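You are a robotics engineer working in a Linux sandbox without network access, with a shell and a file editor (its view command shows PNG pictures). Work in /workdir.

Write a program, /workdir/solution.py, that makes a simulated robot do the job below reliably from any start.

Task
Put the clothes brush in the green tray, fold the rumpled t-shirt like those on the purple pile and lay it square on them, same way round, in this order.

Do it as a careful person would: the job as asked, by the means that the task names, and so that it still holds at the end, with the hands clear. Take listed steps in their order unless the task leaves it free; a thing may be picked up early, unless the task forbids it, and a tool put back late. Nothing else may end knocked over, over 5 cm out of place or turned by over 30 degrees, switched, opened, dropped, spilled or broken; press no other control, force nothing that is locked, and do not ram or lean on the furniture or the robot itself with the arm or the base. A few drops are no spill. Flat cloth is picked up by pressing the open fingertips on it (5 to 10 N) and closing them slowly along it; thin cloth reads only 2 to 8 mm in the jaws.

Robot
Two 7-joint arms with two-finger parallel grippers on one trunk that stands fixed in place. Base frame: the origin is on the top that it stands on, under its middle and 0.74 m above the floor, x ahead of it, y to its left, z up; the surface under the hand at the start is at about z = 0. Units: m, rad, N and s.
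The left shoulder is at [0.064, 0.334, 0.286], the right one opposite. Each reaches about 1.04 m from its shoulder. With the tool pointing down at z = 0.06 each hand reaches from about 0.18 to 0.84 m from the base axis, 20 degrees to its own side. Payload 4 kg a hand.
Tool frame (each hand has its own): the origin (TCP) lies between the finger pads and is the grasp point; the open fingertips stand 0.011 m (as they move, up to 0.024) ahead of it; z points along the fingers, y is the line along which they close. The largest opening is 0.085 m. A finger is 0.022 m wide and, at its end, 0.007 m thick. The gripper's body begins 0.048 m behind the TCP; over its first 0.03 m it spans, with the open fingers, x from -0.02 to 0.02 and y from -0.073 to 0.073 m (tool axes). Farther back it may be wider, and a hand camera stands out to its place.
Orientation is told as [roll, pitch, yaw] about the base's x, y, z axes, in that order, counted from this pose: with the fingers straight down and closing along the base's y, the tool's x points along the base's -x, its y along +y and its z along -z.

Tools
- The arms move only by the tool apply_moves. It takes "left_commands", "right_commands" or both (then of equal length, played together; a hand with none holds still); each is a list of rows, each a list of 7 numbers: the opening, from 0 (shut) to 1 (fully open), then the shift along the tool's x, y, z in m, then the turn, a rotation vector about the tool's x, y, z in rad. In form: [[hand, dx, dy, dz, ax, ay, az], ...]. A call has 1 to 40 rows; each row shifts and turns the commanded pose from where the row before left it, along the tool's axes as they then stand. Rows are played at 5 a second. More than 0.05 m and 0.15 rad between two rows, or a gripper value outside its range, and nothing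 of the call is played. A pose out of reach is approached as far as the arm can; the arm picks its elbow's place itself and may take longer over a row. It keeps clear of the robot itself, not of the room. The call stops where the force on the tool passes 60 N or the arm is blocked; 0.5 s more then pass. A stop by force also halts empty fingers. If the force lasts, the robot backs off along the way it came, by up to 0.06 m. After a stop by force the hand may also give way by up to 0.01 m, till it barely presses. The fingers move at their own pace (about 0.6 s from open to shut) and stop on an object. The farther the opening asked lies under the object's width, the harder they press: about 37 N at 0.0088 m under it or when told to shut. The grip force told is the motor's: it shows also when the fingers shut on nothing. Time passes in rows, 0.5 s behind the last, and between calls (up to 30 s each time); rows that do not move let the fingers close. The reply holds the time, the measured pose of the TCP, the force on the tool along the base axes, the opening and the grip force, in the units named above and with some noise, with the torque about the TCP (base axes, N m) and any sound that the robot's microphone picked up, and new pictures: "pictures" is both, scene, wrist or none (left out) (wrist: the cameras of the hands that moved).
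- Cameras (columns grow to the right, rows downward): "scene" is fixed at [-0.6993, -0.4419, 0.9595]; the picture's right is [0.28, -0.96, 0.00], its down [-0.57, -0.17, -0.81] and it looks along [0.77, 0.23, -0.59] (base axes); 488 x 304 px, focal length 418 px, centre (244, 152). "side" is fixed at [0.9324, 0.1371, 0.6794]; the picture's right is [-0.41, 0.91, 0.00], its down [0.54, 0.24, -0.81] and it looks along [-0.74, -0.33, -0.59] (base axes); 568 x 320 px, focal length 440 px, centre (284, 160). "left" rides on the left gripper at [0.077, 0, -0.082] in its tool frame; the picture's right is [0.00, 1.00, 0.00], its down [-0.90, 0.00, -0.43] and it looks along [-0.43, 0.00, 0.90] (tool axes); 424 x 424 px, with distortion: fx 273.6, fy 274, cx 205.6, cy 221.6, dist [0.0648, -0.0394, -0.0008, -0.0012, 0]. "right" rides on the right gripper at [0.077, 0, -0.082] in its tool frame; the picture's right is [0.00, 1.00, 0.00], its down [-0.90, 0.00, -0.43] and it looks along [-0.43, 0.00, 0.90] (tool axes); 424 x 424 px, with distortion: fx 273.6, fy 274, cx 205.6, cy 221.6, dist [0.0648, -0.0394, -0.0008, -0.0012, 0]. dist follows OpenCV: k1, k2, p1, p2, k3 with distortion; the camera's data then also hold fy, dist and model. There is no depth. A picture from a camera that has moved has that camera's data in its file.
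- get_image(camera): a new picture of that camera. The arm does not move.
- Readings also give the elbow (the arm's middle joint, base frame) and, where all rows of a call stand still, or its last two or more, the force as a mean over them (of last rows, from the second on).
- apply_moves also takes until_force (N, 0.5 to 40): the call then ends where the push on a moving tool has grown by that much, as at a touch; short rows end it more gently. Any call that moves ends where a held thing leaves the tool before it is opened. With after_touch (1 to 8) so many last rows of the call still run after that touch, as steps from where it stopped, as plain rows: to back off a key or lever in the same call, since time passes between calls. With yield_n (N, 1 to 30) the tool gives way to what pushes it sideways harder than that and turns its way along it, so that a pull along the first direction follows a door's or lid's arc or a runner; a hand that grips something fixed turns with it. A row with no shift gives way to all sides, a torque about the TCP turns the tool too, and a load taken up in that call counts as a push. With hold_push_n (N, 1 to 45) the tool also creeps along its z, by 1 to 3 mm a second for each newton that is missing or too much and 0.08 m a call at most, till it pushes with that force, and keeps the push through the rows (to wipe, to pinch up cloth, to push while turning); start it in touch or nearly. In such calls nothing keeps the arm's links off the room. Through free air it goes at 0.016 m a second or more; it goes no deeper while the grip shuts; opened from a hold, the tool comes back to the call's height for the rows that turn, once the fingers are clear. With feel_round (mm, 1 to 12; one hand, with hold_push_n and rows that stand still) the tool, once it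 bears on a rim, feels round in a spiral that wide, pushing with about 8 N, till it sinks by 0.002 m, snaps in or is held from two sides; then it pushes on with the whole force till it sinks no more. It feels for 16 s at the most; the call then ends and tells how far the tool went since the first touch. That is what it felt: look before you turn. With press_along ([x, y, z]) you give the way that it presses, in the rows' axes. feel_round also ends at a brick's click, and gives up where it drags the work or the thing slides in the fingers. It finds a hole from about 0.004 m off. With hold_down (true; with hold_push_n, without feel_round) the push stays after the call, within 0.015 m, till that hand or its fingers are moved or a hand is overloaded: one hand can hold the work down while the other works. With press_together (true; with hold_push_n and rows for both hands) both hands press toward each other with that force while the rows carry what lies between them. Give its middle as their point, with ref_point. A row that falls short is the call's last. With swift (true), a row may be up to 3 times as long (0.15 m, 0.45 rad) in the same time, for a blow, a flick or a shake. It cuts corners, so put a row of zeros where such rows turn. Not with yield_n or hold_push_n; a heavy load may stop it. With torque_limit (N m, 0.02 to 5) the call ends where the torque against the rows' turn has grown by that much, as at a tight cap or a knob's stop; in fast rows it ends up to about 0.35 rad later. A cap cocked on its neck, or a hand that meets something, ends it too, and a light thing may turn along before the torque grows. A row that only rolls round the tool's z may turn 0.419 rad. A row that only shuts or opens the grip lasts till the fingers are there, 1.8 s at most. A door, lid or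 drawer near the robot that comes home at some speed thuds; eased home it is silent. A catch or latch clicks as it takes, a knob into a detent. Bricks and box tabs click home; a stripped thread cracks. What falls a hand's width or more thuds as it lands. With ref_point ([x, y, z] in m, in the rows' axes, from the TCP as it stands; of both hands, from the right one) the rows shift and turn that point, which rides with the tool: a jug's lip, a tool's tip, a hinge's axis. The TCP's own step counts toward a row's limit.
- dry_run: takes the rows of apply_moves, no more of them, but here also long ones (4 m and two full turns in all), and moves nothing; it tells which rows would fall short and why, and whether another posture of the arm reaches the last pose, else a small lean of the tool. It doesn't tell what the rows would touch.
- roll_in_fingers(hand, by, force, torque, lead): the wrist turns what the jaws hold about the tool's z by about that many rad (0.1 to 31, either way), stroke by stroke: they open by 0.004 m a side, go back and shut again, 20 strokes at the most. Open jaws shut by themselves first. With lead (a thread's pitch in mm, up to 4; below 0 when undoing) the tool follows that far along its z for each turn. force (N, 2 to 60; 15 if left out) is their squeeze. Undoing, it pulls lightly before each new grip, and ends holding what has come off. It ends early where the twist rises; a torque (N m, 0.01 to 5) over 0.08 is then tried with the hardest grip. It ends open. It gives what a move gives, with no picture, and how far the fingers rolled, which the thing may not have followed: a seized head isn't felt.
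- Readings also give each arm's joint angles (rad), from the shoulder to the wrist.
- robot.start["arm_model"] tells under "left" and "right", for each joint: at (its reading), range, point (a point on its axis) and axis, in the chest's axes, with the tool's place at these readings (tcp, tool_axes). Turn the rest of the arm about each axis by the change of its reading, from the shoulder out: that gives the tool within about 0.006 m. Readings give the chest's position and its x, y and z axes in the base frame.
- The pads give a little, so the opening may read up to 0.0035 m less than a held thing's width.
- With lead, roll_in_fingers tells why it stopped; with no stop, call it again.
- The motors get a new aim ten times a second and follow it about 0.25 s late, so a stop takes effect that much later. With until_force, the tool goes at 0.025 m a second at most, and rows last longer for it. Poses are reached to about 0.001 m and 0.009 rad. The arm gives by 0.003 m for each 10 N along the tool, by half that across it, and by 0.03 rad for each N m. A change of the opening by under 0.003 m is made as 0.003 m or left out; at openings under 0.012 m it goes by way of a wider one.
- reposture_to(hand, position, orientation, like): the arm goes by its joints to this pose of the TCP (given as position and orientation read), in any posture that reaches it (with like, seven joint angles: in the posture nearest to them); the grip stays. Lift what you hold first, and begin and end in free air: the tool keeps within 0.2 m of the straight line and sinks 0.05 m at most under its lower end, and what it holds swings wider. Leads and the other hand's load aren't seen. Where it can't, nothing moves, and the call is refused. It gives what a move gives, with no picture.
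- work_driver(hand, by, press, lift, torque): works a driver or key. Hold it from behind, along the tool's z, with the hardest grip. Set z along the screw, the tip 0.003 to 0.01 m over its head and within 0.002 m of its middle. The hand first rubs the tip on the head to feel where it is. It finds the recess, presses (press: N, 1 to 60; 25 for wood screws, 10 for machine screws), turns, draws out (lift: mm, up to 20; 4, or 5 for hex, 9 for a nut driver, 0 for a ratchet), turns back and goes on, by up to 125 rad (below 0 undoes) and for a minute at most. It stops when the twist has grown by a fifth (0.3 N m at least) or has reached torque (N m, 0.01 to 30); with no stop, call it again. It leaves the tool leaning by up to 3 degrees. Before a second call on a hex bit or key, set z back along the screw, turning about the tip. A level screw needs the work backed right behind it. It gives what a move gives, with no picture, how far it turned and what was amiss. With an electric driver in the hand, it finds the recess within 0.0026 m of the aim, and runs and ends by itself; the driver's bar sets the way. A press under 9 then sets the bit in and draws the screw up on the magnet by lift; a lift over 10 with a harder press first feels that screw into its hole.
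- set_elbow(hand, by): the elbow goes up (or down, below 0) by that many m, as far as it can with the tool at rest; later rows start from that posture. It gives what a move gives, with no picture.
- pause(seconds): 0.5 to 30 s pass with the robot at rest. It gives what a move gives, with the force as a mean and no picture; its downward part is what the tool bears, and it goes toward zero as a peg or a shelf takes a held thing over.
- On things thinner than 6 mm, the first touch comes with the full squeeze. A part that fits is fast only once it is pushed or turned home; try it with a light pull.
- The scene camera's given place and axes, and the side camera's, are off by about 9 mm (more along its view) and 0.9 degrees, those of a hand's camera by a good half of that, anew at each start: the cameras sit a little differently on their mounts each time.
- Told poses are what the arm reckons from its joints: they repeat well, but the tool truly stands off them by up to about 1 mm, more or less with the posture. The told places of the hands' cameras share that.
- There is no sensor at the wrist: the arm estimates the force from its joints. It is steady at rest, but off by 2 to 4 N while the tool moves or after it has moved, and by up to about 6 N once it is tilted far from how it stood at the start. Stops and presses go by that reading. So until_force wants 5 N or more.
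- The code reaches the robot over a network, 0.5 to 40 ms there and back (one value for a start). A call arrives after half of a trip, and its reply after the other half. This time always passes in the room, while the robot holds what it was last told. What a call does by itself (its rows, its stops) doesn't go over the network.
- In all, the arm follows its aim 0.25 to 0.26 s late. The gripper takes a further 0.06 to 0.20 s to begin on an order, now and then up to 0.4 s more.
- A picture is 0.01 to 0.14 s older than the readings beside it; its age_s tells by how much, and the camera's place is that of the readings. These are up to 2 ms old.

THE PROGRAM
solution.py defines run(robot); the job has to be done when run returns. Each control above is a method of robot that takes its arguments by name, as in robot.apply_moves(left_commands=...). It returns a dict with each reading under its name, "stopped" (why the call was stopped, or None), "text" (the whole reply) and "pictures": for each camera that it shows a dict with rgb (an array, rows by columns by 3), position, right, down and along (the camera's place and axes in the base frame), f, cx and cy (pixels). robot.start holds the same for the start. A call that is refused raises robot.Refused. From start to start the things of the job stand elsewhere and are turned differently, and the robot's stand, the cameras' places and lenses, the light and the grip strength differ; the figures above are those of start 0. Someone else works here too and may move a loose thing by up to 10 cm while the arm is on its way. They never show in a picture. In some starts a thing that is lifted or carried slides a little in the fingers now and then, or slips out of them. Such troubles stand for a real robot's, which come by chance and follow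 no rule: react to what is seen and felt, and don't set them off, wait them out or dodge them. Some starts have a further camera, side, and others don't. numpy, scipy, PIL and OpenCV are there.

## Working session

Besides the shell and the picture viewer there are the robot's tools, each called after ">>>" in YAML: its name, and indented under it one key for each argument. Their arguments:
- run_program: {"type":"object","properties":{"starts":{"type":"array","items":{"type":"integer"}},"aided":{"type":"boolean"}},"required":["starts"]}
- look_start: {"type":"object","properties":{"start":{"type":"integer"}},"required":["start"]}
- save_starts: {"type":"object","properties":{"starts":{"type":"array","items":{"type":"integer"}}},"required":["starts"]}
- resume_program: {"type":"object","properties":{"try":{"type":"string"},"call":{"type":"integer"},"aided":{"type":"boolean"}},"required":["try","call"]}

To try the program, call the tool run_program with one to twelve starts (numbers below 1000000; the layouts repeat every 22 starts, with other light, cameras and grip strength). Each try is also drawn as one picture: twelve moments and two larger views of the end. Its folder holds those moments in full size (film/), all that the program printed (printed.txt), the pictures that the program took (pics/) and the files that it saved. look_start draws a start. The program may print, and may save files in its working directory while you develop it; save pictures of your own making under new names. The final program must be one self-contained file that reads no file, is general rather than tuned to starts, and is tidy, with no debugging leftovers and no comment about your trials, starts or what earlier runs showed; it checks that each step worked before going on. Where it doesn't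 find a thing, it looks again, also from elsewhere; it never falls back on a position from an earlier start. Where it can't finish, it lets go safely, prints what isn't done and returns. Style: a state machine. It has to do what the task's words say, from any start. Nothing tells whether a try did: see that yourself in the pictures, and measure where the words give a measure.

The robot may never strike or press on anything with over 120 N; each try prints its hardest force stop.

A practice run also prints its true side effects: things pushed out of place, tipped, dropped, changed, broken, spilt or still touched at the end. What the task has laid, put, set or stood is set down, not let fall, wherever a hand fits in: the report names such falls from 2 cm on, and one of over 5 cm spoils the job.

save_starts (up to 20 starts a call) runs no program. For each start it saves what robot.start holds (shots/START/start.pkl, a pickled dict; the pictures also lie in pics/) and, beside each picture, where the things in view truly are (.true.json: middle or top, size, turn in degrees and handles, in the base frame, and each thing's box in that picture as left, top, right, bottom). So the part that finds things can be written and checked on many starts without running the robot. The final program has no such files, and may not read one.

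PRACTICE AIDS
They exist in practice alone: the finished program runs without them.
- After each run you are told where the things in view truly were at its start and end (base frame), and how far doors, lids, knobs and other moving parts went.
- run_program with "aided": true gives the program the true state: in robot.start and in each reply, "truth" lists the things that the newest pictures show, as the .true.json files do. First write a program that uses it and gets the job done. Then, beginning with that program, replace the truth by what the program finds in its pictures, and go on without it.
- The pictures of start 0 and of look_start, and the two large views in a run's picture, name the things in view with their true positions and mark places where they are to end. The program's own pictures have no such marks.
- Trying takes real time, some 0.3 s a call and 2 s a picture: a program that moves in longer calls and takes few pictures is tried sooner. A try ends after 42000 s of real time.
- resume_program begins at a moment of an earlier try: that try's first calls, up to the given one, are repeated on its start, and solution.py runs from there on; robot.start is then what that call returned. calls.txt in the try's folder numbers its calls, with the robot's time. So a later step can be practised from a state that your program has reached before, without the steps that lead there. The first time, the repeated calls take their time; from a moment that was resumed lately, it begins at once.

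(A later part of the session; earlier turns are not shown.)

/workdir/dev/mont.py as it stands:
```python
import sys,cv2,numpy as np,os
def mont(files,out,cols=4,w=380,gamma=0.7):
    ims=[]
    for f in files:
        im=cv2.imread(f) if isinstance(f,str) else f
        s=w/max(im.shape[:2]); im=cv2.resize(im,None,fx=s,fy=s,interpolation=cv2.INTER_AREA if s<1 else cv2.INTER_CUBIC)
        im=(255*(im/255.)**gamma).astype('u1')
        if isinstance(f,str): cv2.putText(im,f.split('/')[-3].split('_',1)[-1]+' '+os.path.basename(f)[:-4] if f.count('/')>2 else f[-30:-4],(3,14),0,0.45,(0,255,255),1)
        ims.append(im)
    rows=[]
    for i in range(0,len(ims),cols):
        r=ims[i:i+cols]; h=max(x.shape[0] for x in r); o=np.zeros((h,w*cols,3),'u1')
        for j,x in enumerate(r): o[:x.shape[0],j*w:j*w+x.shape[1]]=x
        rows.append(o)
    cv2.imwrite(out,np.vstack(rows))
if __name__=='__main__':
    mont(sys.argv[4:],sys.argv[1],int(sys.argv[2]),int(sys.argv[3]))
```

View /workdir/tmp/a.png

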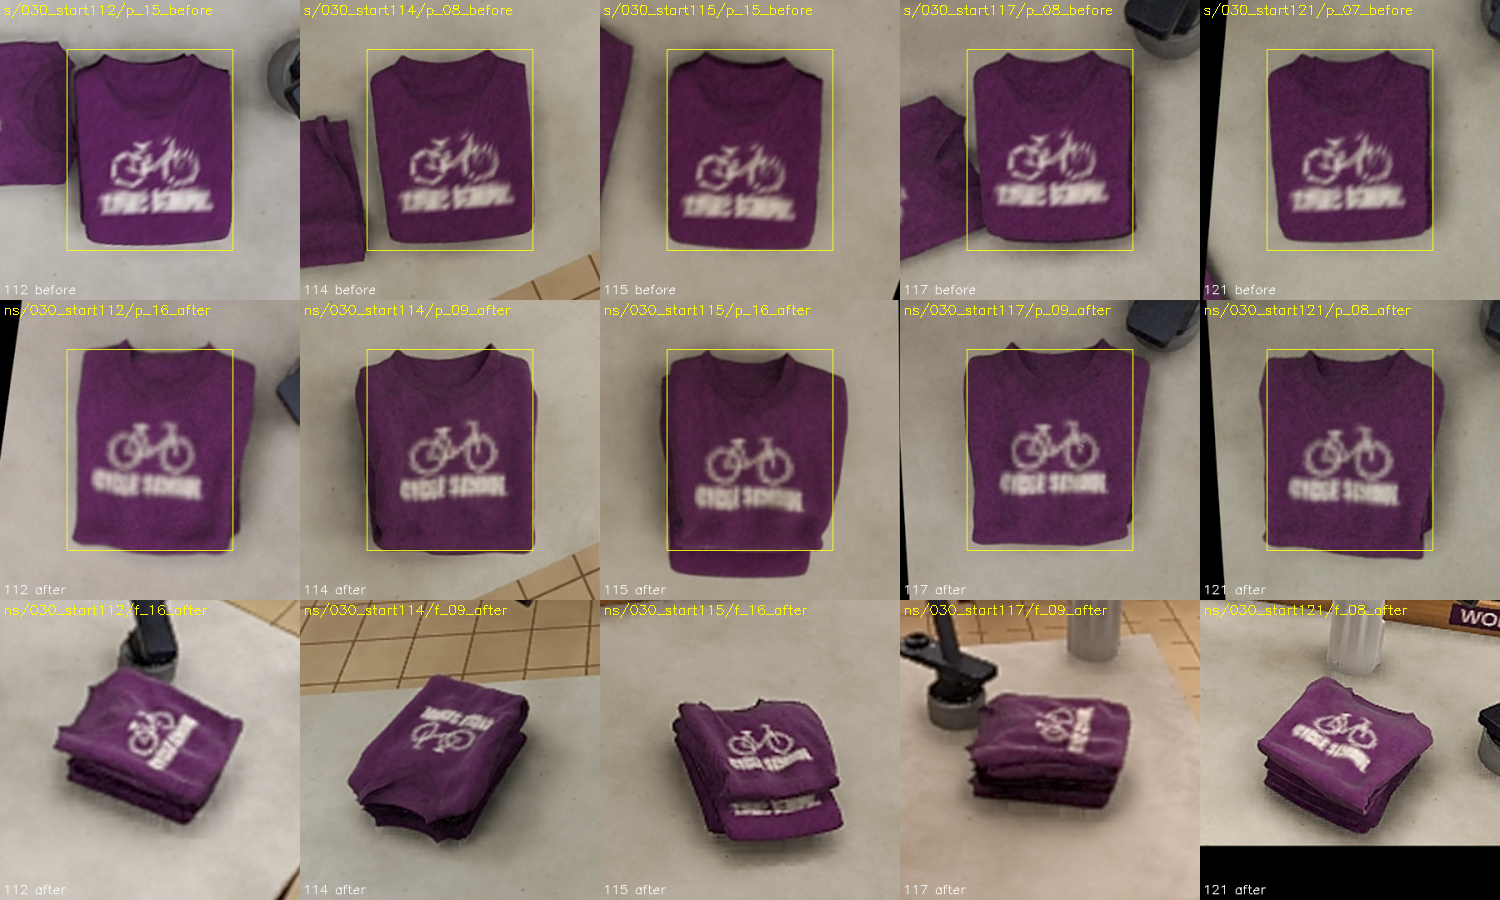

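```bash
cd /workdir && for s in 110 112 114 117 121 122; do stat -c '%y %n' runs/030_start$s/d_01.png runs/030_start$s/log.txt | cut -c12-19,36-; done; grep -H "  flat \|squared" runs/030_*/log.txt | cut -c15-17,27- | cut -c1-150
```

```text
05:33:38 runs/030_start110/d_01.png
07:39:43 runs/030_start110/log.txt
05:33:11 runs/030_start112/d_01.png
07:04:45 runs/030_start112/log.txt
05:33:20 runs/030_start114/d_01.png
06:35:25 runs/030_start114/log.txt
05:33:31 runs/030_start117/d_01.png
06:26:51 runs/030_start117/log.txt
05:33:27 runs/030_start121/d_01.png
06:30:48 runs/030_start121/log.txt
05:33:23 runs/030_start122/d_01.png
07:39:08 runs/030_start122/log.txt
110  flat True 0 [154 155 152 209 115] [149 153 157 198 184] y -2 415 print (-0.003,0.272)
110  flat True -1 [150 153 151 161 122] [103 97 91 89 91] y -7 423 print (-0.005,0.283)
110  squared 0.428 x 0.196 ragged 19 turn -2.1 widths [196 189 177 181 172] print (0.075,0.006)
112  flat True 0 [147 152 151 174 146] [143 149 152 207 163] y -9 414 print (-0.010,0.267)
112  flat True -1 [146 153 151 219 189] [96 90 92 94 96] y -11 412 print (-0.012,0.274)
112  squared 0.410 x 0.193 ragged 6 turn 0.0 widths [193 188 182 181 190] print (0.079,0.004)
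112  flat True 0 [151 153 155 202 168] [160 150 156 179 173] y -8 414 print (-0.011,0.266)
112  flat True -1 [149 151 151 220 187] [92 85 88 89 93] y -10 413 print (-0.013,0.279)
112  squared 0.417 x 0.186 ragged 7 turn 0.5 widths [183 183 179 174 177] print (0.077,0.008)
114  flat True 0 [147 153 152 200 129] [152 158 157 181 125] y -2 420 print (0.003,0.281)
114  flat True 1 [101 95 89 90 87] [151 152 152 221 195] y -3 427 print (0.009,0.287)
114  squared 0.430 x 0.187 ragged 6 turn -0.7 widths [187 183 174 170 170] print (0.080,0.002)
115  flat True 0 [152 152 151 194 156] [149 151 149 173 174] y -4 410 print (-0.002,0.255)
115  flat True 1 [90 87 88 95 99] [151 151 152 229 185] y -2 424 print (0.000,0.276)
115  squared 0.427 x 0.184 ragged 8 turn -1.1 widths [179 173 170 180 183] print (0.069,0.007)
116  flat True 0 [152 153 154 209 171] [157 156 154 184 183] y -9 420 print (0.000,0.267)
116  flat True 0 [140 147 150 186 183] [144 151 149 229 167] y -2 414 print (0.008,0.264)
116  flat True 0 [152 154 155 205 180] [156 155 151 175 176] y -5 419 print (0.003,0.267)
116  flat True 0 [155 152 157 222 170] [157 158 152 238 187] y -4 419 print (-0.010,0.277)
116  flat True -1 [149 151 154 219 203] [100 92 87 87 98] y -7 426 print (-0.006,0.271)
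116  squared 0.427 x 0.195 ragged 7 turn -1.2 widths [195 188 179 179 182] print (0.069,0.001)
117  flat True 0 [151 151 152 189 153] [155 150 152 205 137] y -4 423 print (0.002,0.283)
117  flat False -1 [150 152 155 220 209] [100 103 102 100 106] y -13 421 print (-0.009,0.280)
117  flat True 0 [145 153 154 240 180] [150 158 160 228 185] y -4 420 print (-0.006,0.276)
117  flat True -1 [146 152 152 224 203] [92 88 86 88 88] y -4 422 print (-0.006,0.281)
117  squared 0.426 x 0.181 ragged 5 turn 1.2 widths [181 178 178 176 176] print (0.074,0.001)
118  flat True 0 [156 154 155 170 132] [156 155 156 226 191] y -4 424 print (0.004,0.282)
118  flat False 1 [96 97 99 106 105] [153 152 149 216 190] y -3 428 print (0.015,0.287)
118  flat True 0 [152 158 161 243 197] [148 156 153 234 160] y -4 426 print (0.011,0.275)
119  flat True 0 [155 159 156 191 180] [154 156 156 195 179] y -8 423 print (-0.002,0.275)
119  flat False 1 [100 96 90 87 89] [148 187 152 243 169] y -3 421 print (0.004,0.275)
119  flat True 0 [160 161 161 235 157] [154 156 160 249 162] y -1 410 print (-0.001,0.263)
119  flat False 1 [105 97 88 83 82] [156 168 153 250 149] y -0 417 print (-0.002,0.275)
120  flat True 0 [152 151 152 175 151] [168 173 173 210 194] y -1 441 print (-0.010,0.289)
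120  flat False -1 [151 152 150 190 159] [86 90 92 95 92] y -29 415 print (-0.015,0.267)
120  flat True 0 [154 155 153 199 153] [141 152 164 207 162] y -28 422 print (-0.011,0.263)
120  flat False -1 [152 154 152 187 169] [117 107 101 95 88] y -14 436 print (-0.018,0.278)
121  flat True 0 [152 152 153 189 165] [162 161 162 196 166] y -10 415 print (-0.005,0.264)
121  flat True 0 [156 162 160 194 178] [157 158 159 197 178] y -1 416 print (-0.002,0.280)
121  flat True -1 [150 151 152 180 188] [99 92 86 86 96] y -2 426 print (-0.008,0.281)
121  squared 0.424 x 0.186 ragged 9 turn -2.0 widths [187 180 175 179 182] print (0.074,0.003)
122  flat True 0 [154 156 155 168 160] [157 151 150 174 161] y -2 418 print (0.006,0.277)
122  flat True 0 [150 150 150 183 163] [162 170 166 185 165] y -2 414 print 
```

```bash
cd /workdir && cat dev/pick.py dev/after.py; python3 dev/pick.py 030 'bad' 5 300
```

```text
# pick.py RUN regex [cols w]: montage of debug pictures whose name matches
import sys,glob,re
sys.path.insert(0,'/workdir/dev')
from mont import mont
import cv2
f=[]
for d in sorted(glob.glob('/workdir/runs/%s*'%sys.argv[1])):
    for l in open(d+'/log.txt'):
        w=l.split()
        if l.startswith('picture') and re.search(sys.argv[2],w[2]):
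            im=cv2.imread(d+'/d_%02d.png'%int(w[1])); cv2.putText(im,w[1],(3,16),0,0.6,(0,255,255),1); f.append(im)
a,b=(map(int,sys.argv[5:7]) if len(sys.argv)>6 else (0,99)); print(len(f))
mont(f[a:b],'/workdir/tmp/a.png',int(sys.argv[3]),int(sys.argv[4]),0.7)
# after.py RUN regex cols w [from to]: montage of the pictures that follow a matching one
import sys,glob,re,os
sys.path.insert(0,'/workdir/dev')
from mont import mont
import cv2
f=[]
for d in sorted(glob.glob('/workdir/runs/%s*'%sys.argv[1])):
    for l in open(d+'/log.txt'):
        w=l.split()
        if l.startswith('picture') and re.search(sys.argv[2],w[2]) and os.path.exists(d+'/d_%02d.png'%(int(w[1])+1)):
            im=cv2.imread(d+'/d_%02d.png'%(int(w[1])+1)); cv2.putText(im,str(int(w[1])+1),(3,16),0,0.6,(0,255,255),1); f.append(im)
a,b=(map(int,sys.argv[5:7]) if len(sys.argv)>6 else (0,99)); print(len(f))
mont(f[a:b],'/workdir/tmp/a.png',int(sys.argv[3]),int(sys.argv[4]),0.7)
9
```

View /workdir/tmp/a.png

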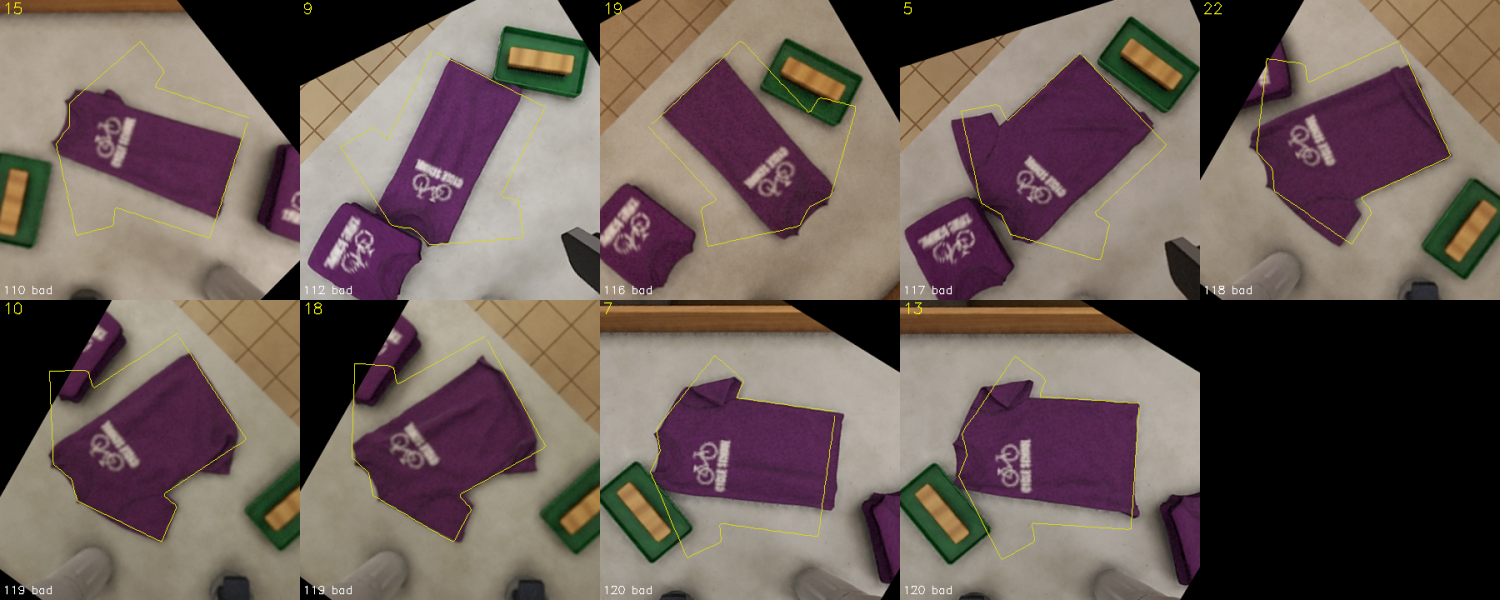

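```bash
cd /workdir && python3 dev/pick.py 030_start110 '.' 8 245
```

```text
24
```

View /workdir/tmp/a.png

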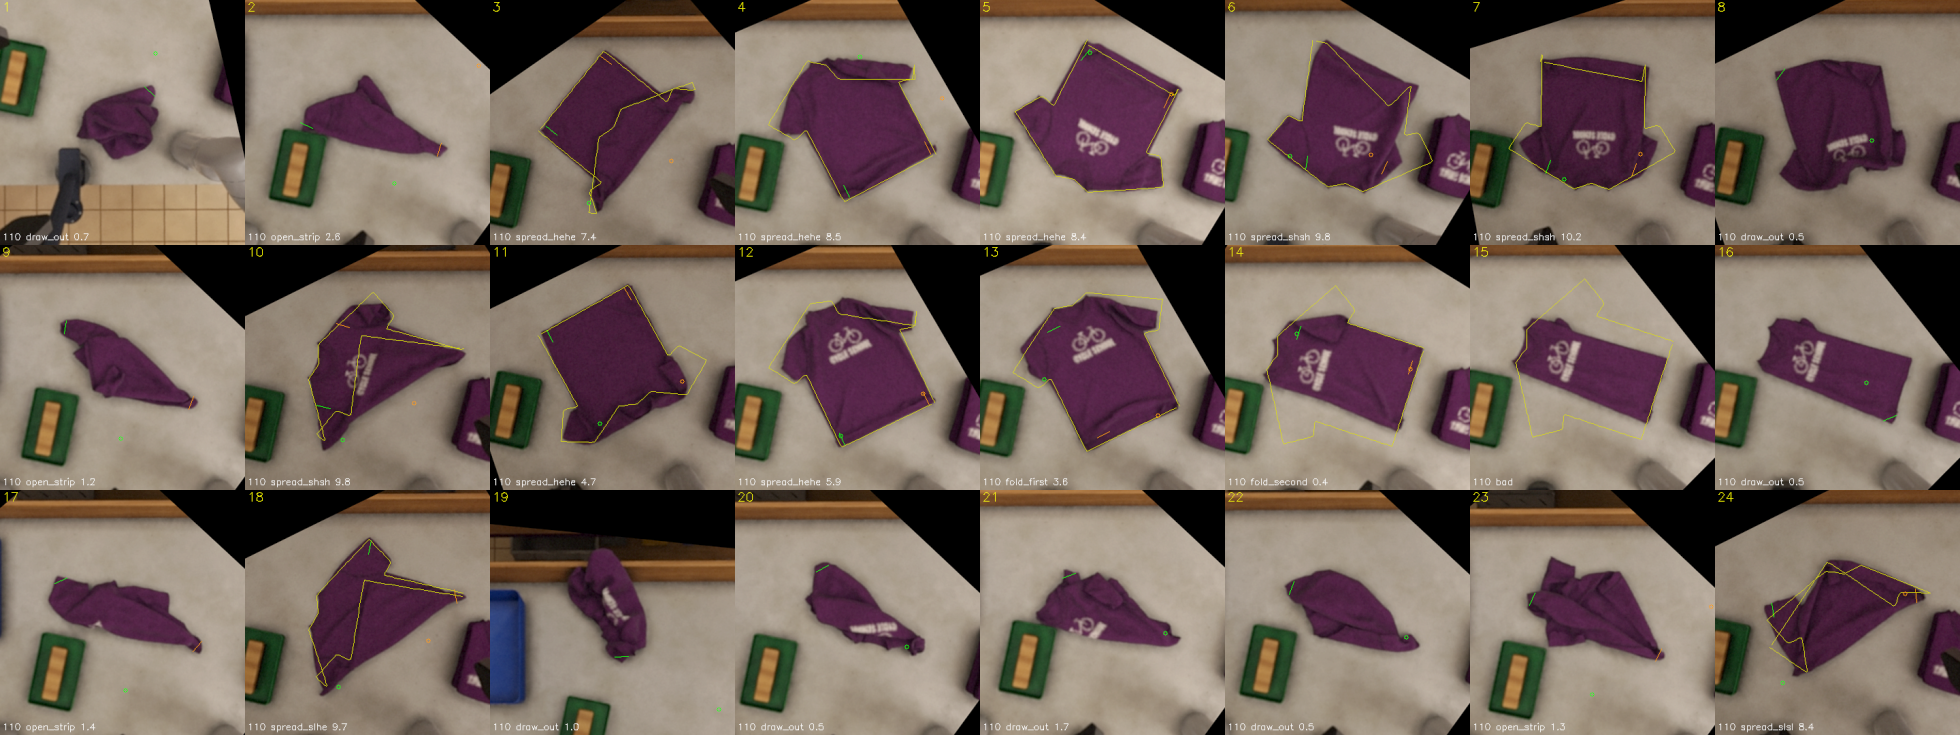

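```bash
cd /workdir && python3 dev/pick.py 030_start111 '.' 8 245; cp tmp/a.png tmp/b.png; python3 dev/pick.py 030_start122 '.' 8 245; cp tmp/a.png tmp/c.png; python3 dev/pick.py 030_start116 '.' 8 245
```

```text
23
23
24
```

View /workdir/tmp/b.png

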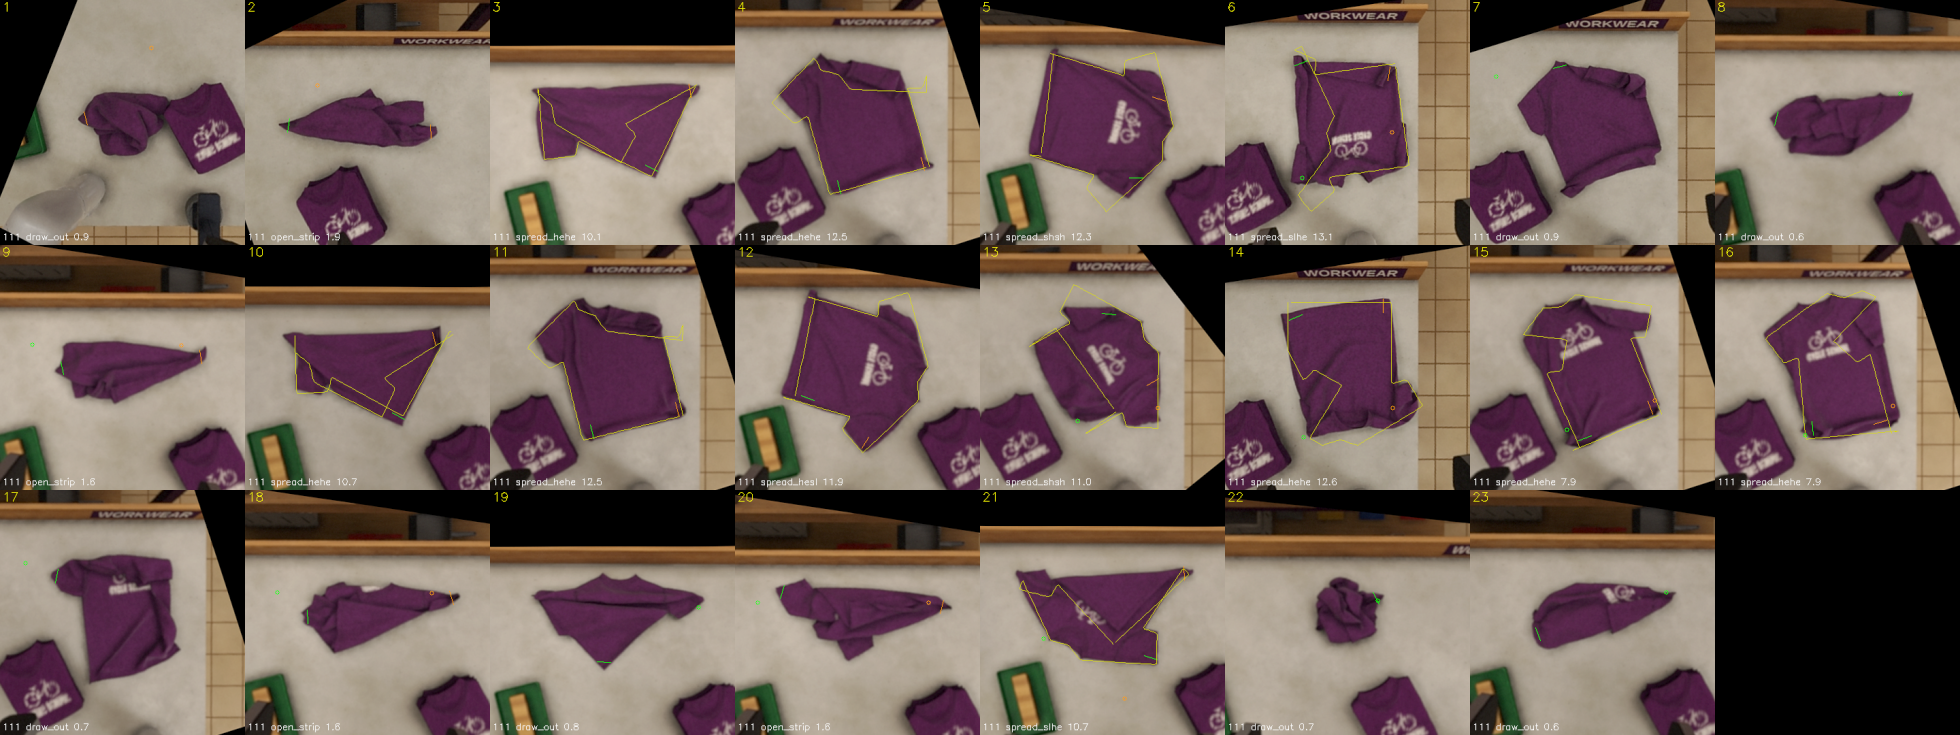

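View /workdir/tmp/c.png

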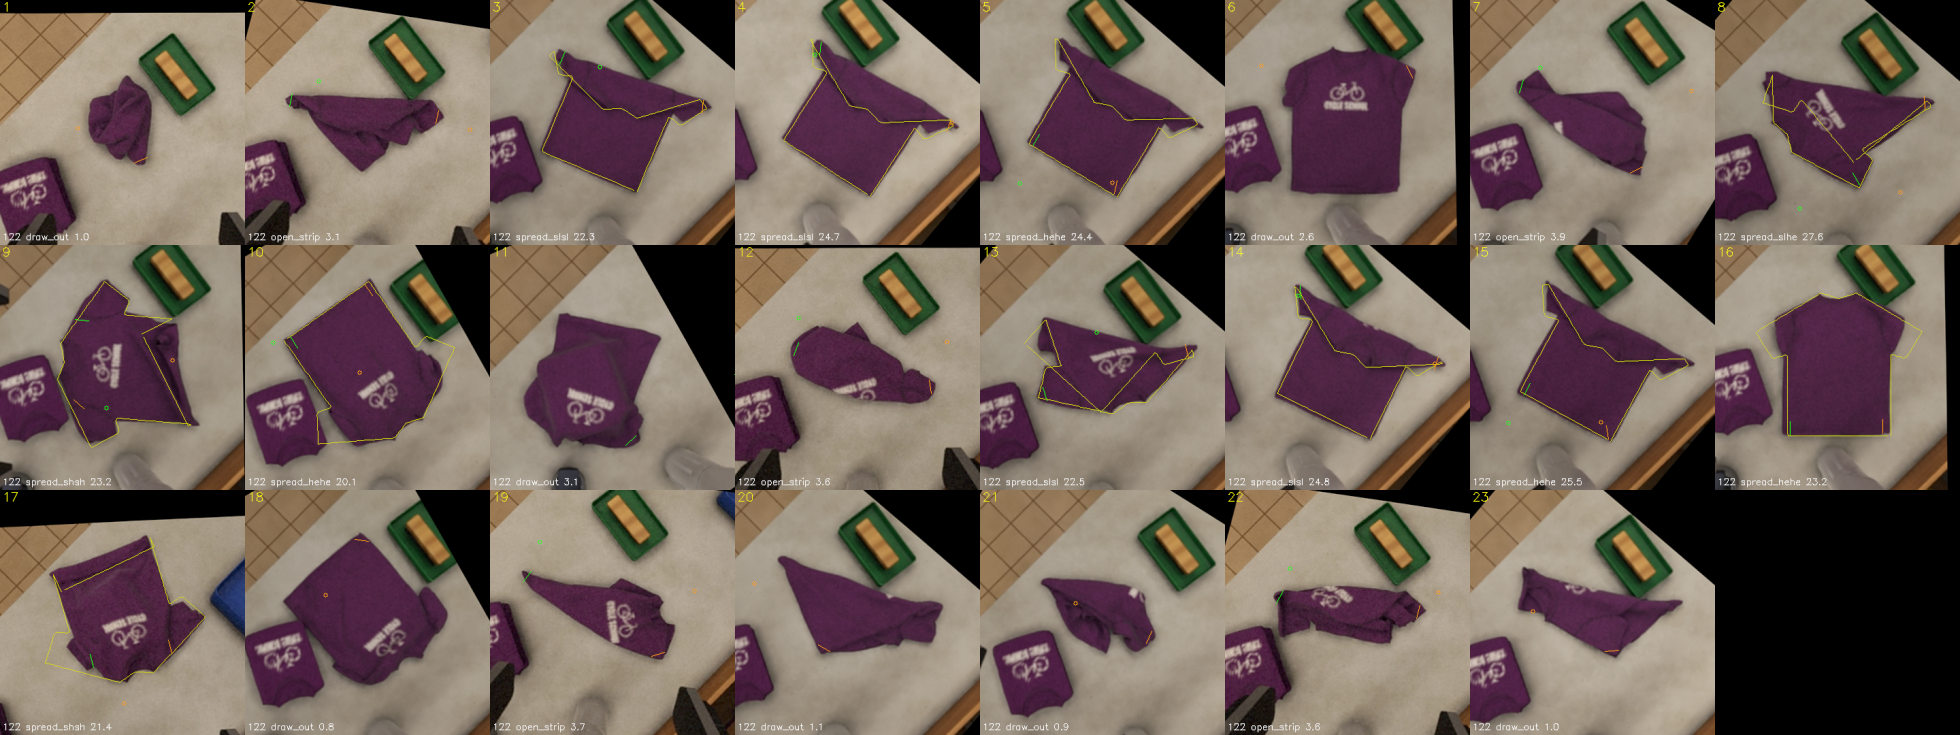

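View /workdir/tmp/a.png

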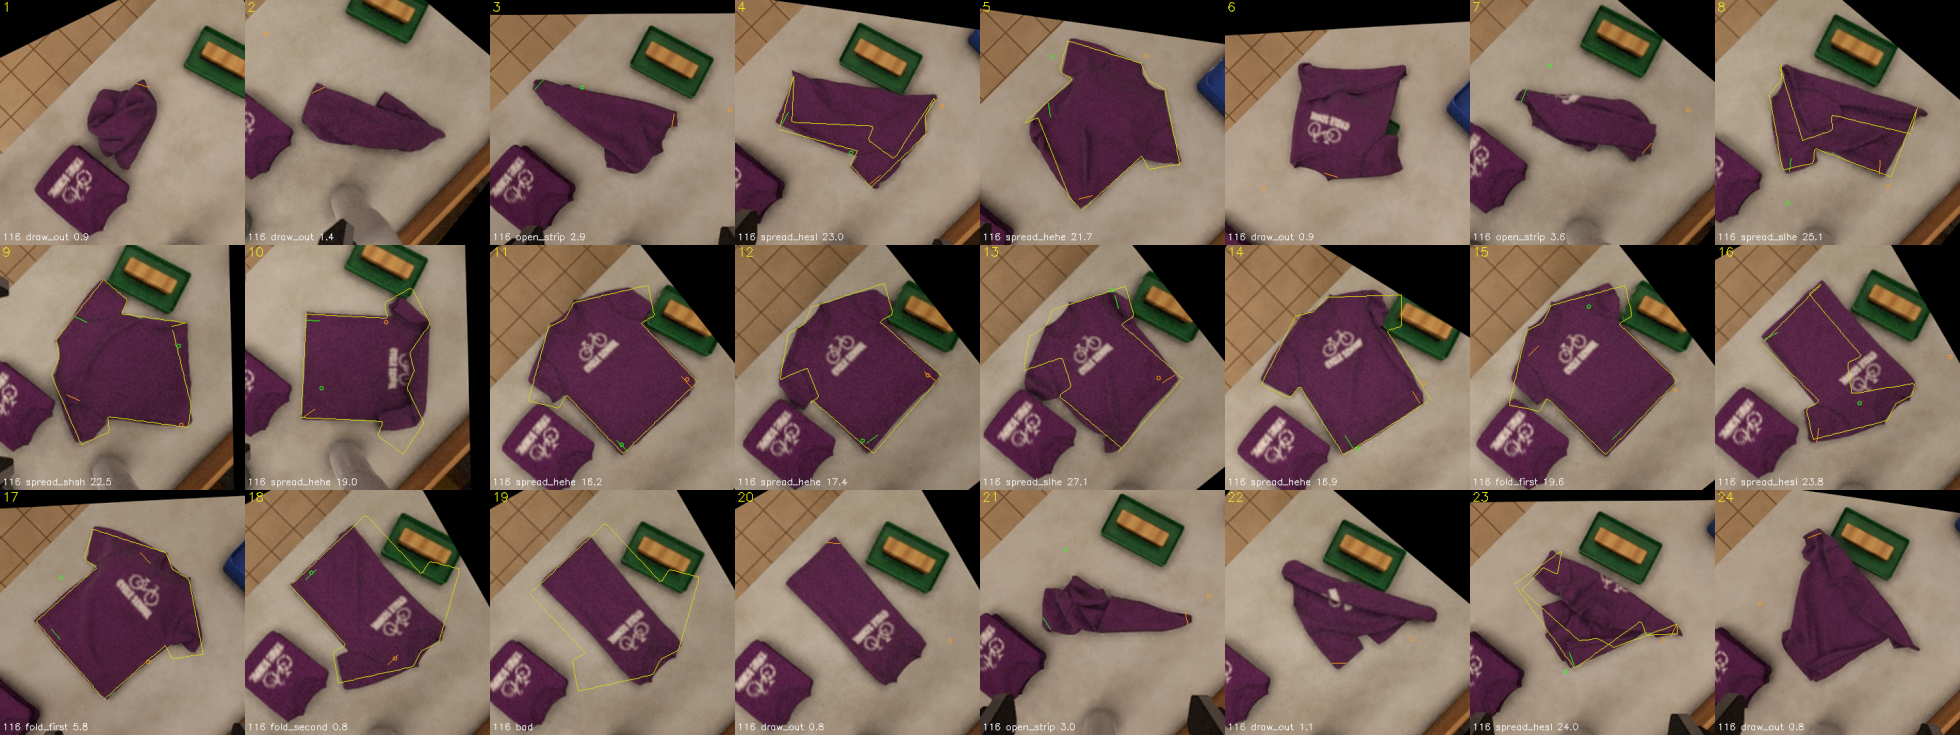

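```bash
cd /workdir && python3 dev/pick.py 030_start118 '.' 8 245; cp tmp/a.png tmp/b.png; python3 dev/pick.py 030_start120 '.' 8 245; cp tmp/a.png tmp/c.png; python3 dev/pick.py 030_start119 '.' 9 218
```

```text
24
25
18
```

View /workdir/tmp/b.png

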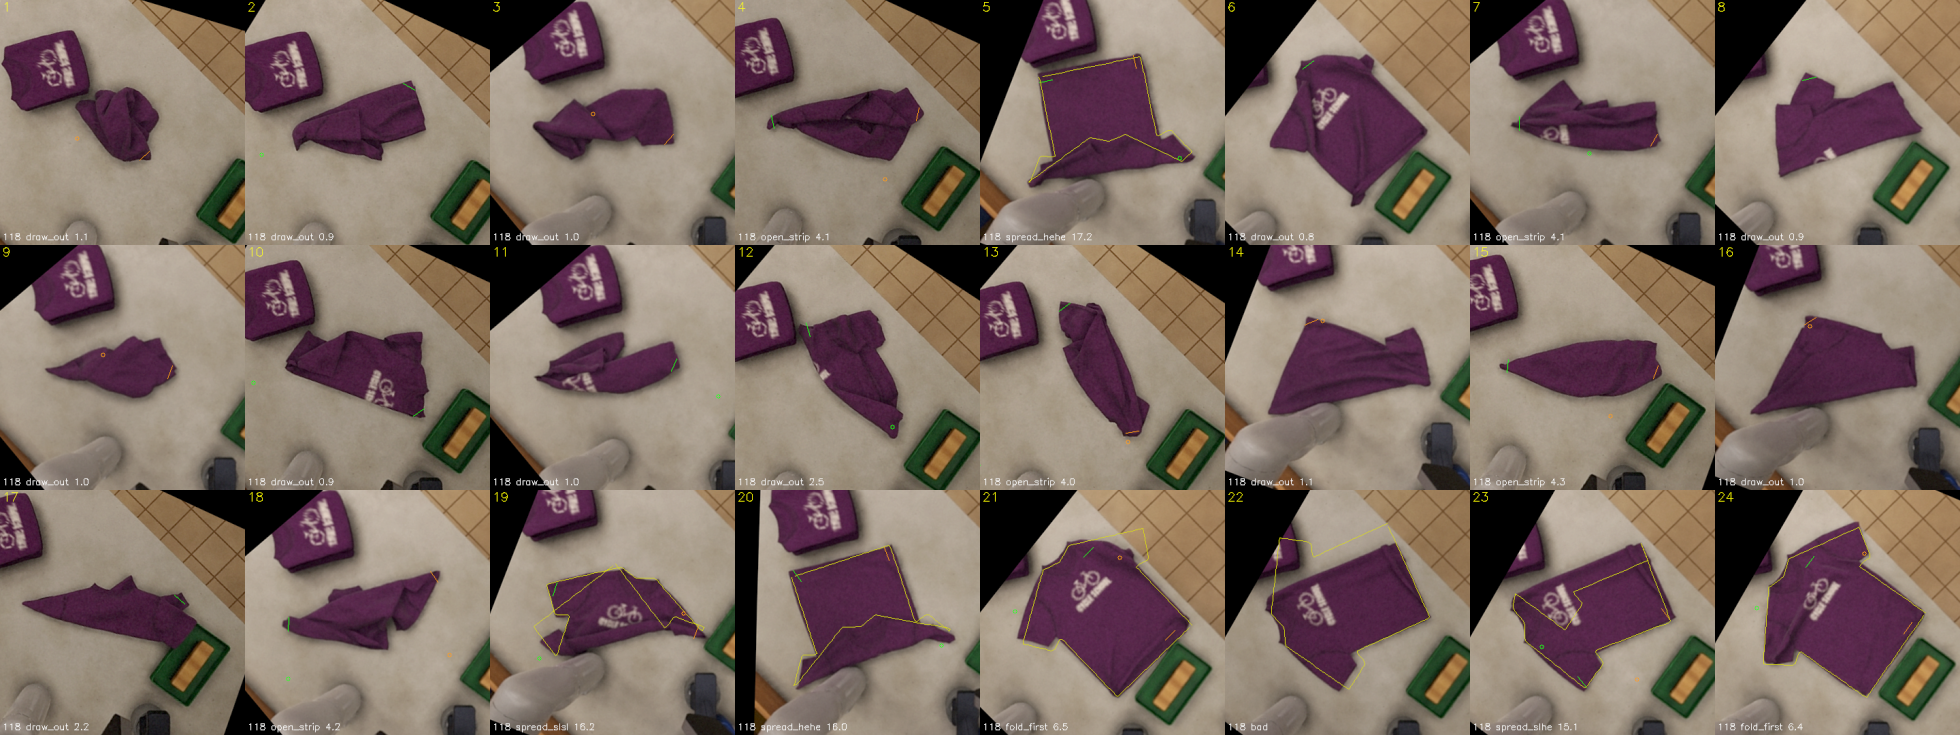

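View /workdir/tmp/c.png

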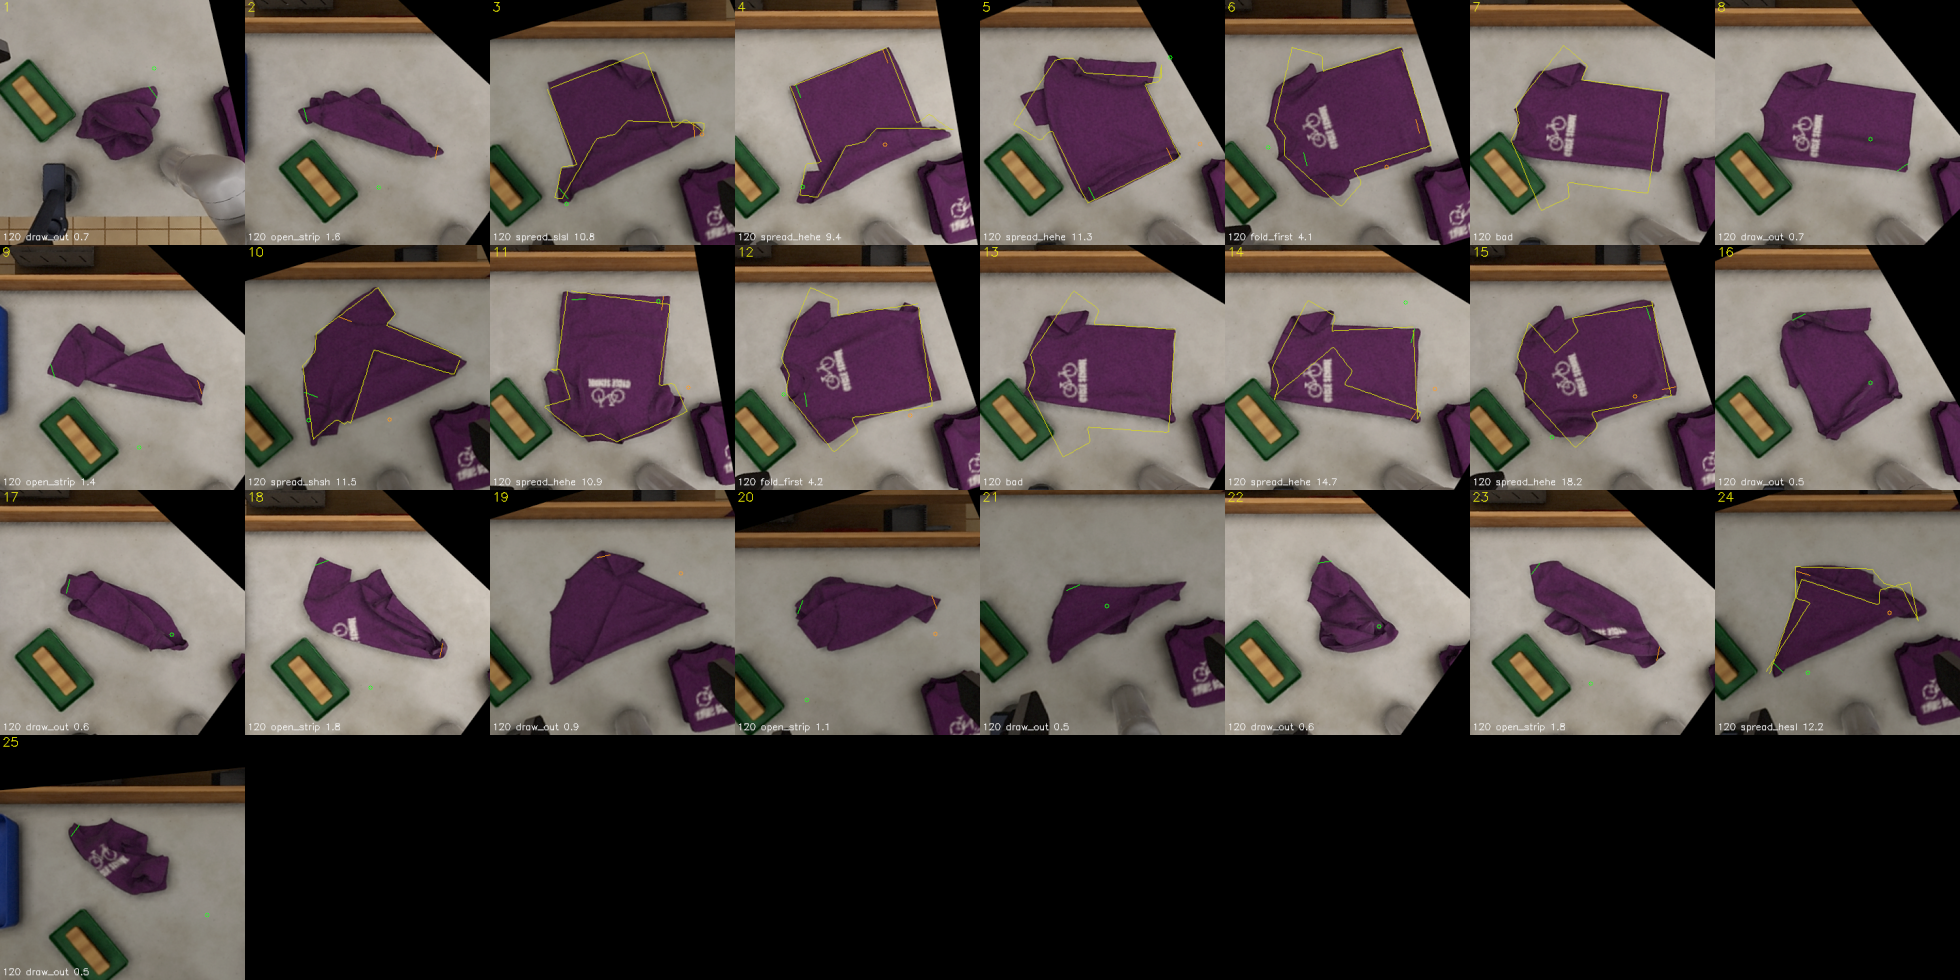

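View /workdir/tmp/a.png

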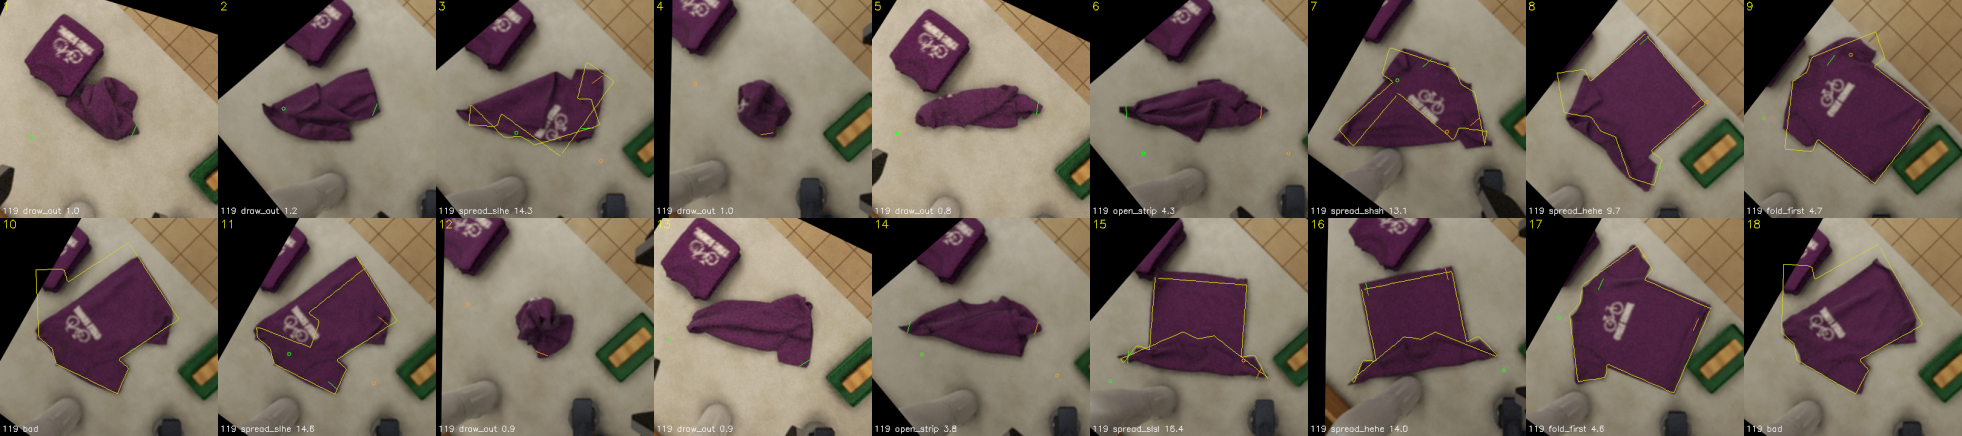

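```bash
cd /workdir && python3 dev/mont.py tmp/a.png 4 480 runs/030_start110/d_05.png runs/030_start111/d_05.png runs/030_start111/d_12.png runs/030_start110/d_13.png runs/030_start119/d_17.png runs/030_start119/d_18.png runs/030_start120/d_08.png runs/030_start110/d_16.png; python3 - <<'E'
import cv2,numpy as np
im=cv2.imread('/workdir/tmp/a.png'); cv2.imwrite('/workdir/tmp/a.png',np.uint8(255*(im/255)**0.55))
E
grep -n -A14 "picture 4 " runs/030_start110/log.txt | cut -c1-200; grep -B2 "picture 4 " runs/030_start110/log.txt; grep -B2 "picture 11 " runs/030_start110/log.txt;  grep -B2 "picture 4 " runs/030_start111/log.txt; grep -B2 "picture 17 " runs/030_start119/log.txt; grep -A14 "picture 17 " runs/030_start119/log.txt | cut -c1-200
```

```text
127:picture 4 spread_hehe 8.5
128-   t290.2 r11 repost r [0.348 -0.361 0.135] dq 0.05 
129-   t293.5 r3 repost l [0.209 -0.101 0.133] dq 0.01 
130-   t294.9 +1.4 r1 n1 l [0.209 -0.101 0.133] F[-0 -1 -1] w39.8 dq[0.0 -0.0 0.0] r [0.347 -0.360 0.135] F[1 -2 0] w40.2 dq[-0.0 0.1 -0.0]  
131-   t296.3 +1.4 r1 n3 l [0.209 -0.101 0.053] F[0 -2 0] w39.8 dq[0.0 -0.0 0.0] r [0.336 -0.340 0.053] F[1 -1 2] w40.2 dq[-0.0 0.0 -0.0]  
132-   t297.4 +1.1 r11 n3 l [0.209 -0.101 0.025] F[0 0 4] w40.2 dq[0.0 -0.0 0.0] r [0.336 -0.340 0.025] F[-0 -1 7] w40.2 dq[-0.0 0.1 -0.1]  
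133-   t304.9 +7.5 r143 n5 l [0.210 -0.102 0.026] F[1 -1 4] w4.3 dq[0.0 -0.0 0.0] r [0.336 -0.340 0.027] F[0 -1 4] w5.9 dq[-0.1 0.1 -0.1]  
134-   t307.2 +2.3 r36 n8 swift l [0.285 -0.066 0.497] F[-1 -2 -1] w4.3 dq[-0.0 0.0 -0.0] r [0.399 -0.283 0.497] F[1 -0 0] w5.9 dq[0.0 -0.0 0.0]  
135-   t308.4 +1.2 r18 n2 until l [0.276 -0.051 0.499] F[-0 -2 0] w4.3 dq[-0.0 0.0 -0.0] r [0.407 -0.299 0.496] F[-0 1 1] w5.9 dq[0.0 -0.1 0.0]  
136-   t313.9 +5.5 r95 n23 swift l [0.603 -0.140 0.032] F[-0 1 -1] w4.3 dq[-0.0 0.1 -0.1] r [0.481 -0.382 0.033] F[0 -0 2] w5.9 dq[0.1 -0.1 0.1]  
137-   t315.0 +1.1 r16 n1 l [0.603 -0.140 0.033] F[0 1 -0] w24.6 dq[-0.0 0.1 -0.1] r [0.481 -0.382 0.032] F[0 -1 0] w24.2 dq[0.1 -0.1 0.1]  
138-   t316.1 +1.1 r15 n2 l [0.630 -0.153 0.036] F[-0 -0 1] w24.6 dq[-0.0 0.1 -0.1] r [0.508 -0.396 0.036] F[-1 -1 1] w24.2 dq[0.1 -0.1 0.1]  
139-   t317.7 +1.6 r15 n4 l [0.591 -0.130 0.143] F[0 0 0] w24.6 dq[-0.0 0.1 -0.1] r [0.457 -0.383 0.144] F[1 -2 0] w24.2 dq[0.0 -0.1 0.0]  
140-== inspect t 317.7
141-   t322.5 r3 repost r [0.222 -0.582 0.460] dq 0.02 
  plan left (0.209,-0.101) -> (0.603,-0.139) lean 0.00 max 0.17 end 0.11 cost 8.47
  plan right (0.336,-0.339) -> (0.481,-0.382) lean 0.09 max 0.52 end 0.00 cost 8.47
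picture 4 spread_hehe 8.5
  plan left (0.479,0.055) -> (0.222,-0.092) lean 0.00 max 0.60 end 0.20 cost 4.66
  plan right (0.603,-0.174) -> (0.347,-0.334) lean 0.00 max 0.84 end 0.35 cost 4.66
picture 11 spread_hehe 4.7
  plan left (0.245,-0.175) -> (0.408,0.481) lean 0.00 max 0.26 end 0.23 cost 12.54
  plan right (0.313,-0.422) -> (0.659,0.390) lean 0.11 max 0.84 end 0.84 cost 12.54
picture 4 spread_hehe 12.5
  plan left (0.464,0.244) -> (0.355,0.382) lean 0.13 max 0.81 end 0.13 cost 4.64
  plan right (0.331,-0.071) -> (0.560,0.100) lean 0.00 max 0.00 end 0.00 cost 4.64
picture 17 fold_first 4.6
picture 17 fold_first 4.6
   t817.4 r3 repost r [0.331 -0.071 0.133] dq 0.05 
   t822.2 r4 repost l [0.436 0.239 0.134] dq 0.01 
   t823.3 +1.1 r1 n1 l [0.436 0.239 0.134] F[-1 1 1] w39.5 dq[0.0 0.0 -0.0] r [0.331 -0.071 0.134] F[1 0 -0] w40.5 dq[-0.0 0.0 -0.0]  
   t824.5 +1.2 r1 n3 l [0.463 0.243 0.054] F[-2 -1 2] w39.5 dq[0.0 -0.0 0.0] r [0.331 -0.071 0.053] F[1 1 -0] w40.5 dq[-0.0 0.0 -0.0]  
   t825.6 +1.1 r10 n3 l [0.464 0.243 0.025] F[-1 -0 5] w40.0 dq[-0.0 0.0 -0.0] r [0.331 -0.071 0.026] F[1 -1 7] w40.8 dq[-0.0 0.0 -0.0]  
   t833.1 +7.5 r105 n5 l [0.463 0.243 0.027] F[-1 -1 4] w3.5 dq[-0.0 0.0 -0.0] r [0.332 -0.070 0.028] F[2 1 7] w8.8 dq[-0.0 0.0 -0.0]  
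   t840.1 +7.0 r84 n32 l [0.160 0.242 0.180] F[-3 0 2] w3.2 dq[-0.0 0.0 0.0] r [0.360 -0.045 0.181] F[-1 -1 -1] w4.0 dq[0.0 -0.0 0.0]  
   t843.0 +2.9 r38 n12 l [0.354 0.382 0.034] F[-2 1 3] w3.2 dq[-0.1 0.1 -0.1] r [0.559 0.100 0.034] F[1 0 2] w4.0 dq[0.0 -0.1 0.1]  
   t844.1 +1.1 r12 n1 l [0.354 0.382 0.034] F[-2 2 1] w24.5 dq[-0.1 0.1 -0.1] r [0.559 0.100 0.033] F[1 -0 0] w24.0 dq[0.0 -0.1 0.1]  
   t845.0 +0.9 r8 n2 l [0.379 0.400 0.038] F[-2 0 1] w24.5 dq[-0.0 0.1 -0.1] r [0.584 0.116 0.037] F[0 -1 -0] w24.0 dq[0.0 -0.1 0.1]  
   t846.9 +1.9 r11 n3 l [0.363 0.370 0.144] F[-1 1 0] w24.5 dq[-0.0 0.0 -0.0] r [0.560 0.099 0.141] F[1 0 0] w24.0 dq[0.0 -0.0 0.0]  
== check_first t 846.9
   t852.0 r3 repost r [0.274 0.043 0.558] dq 0.01 
   t855.4 r2 repost l [0.222 0.583 0.460] dq 0.02 
```

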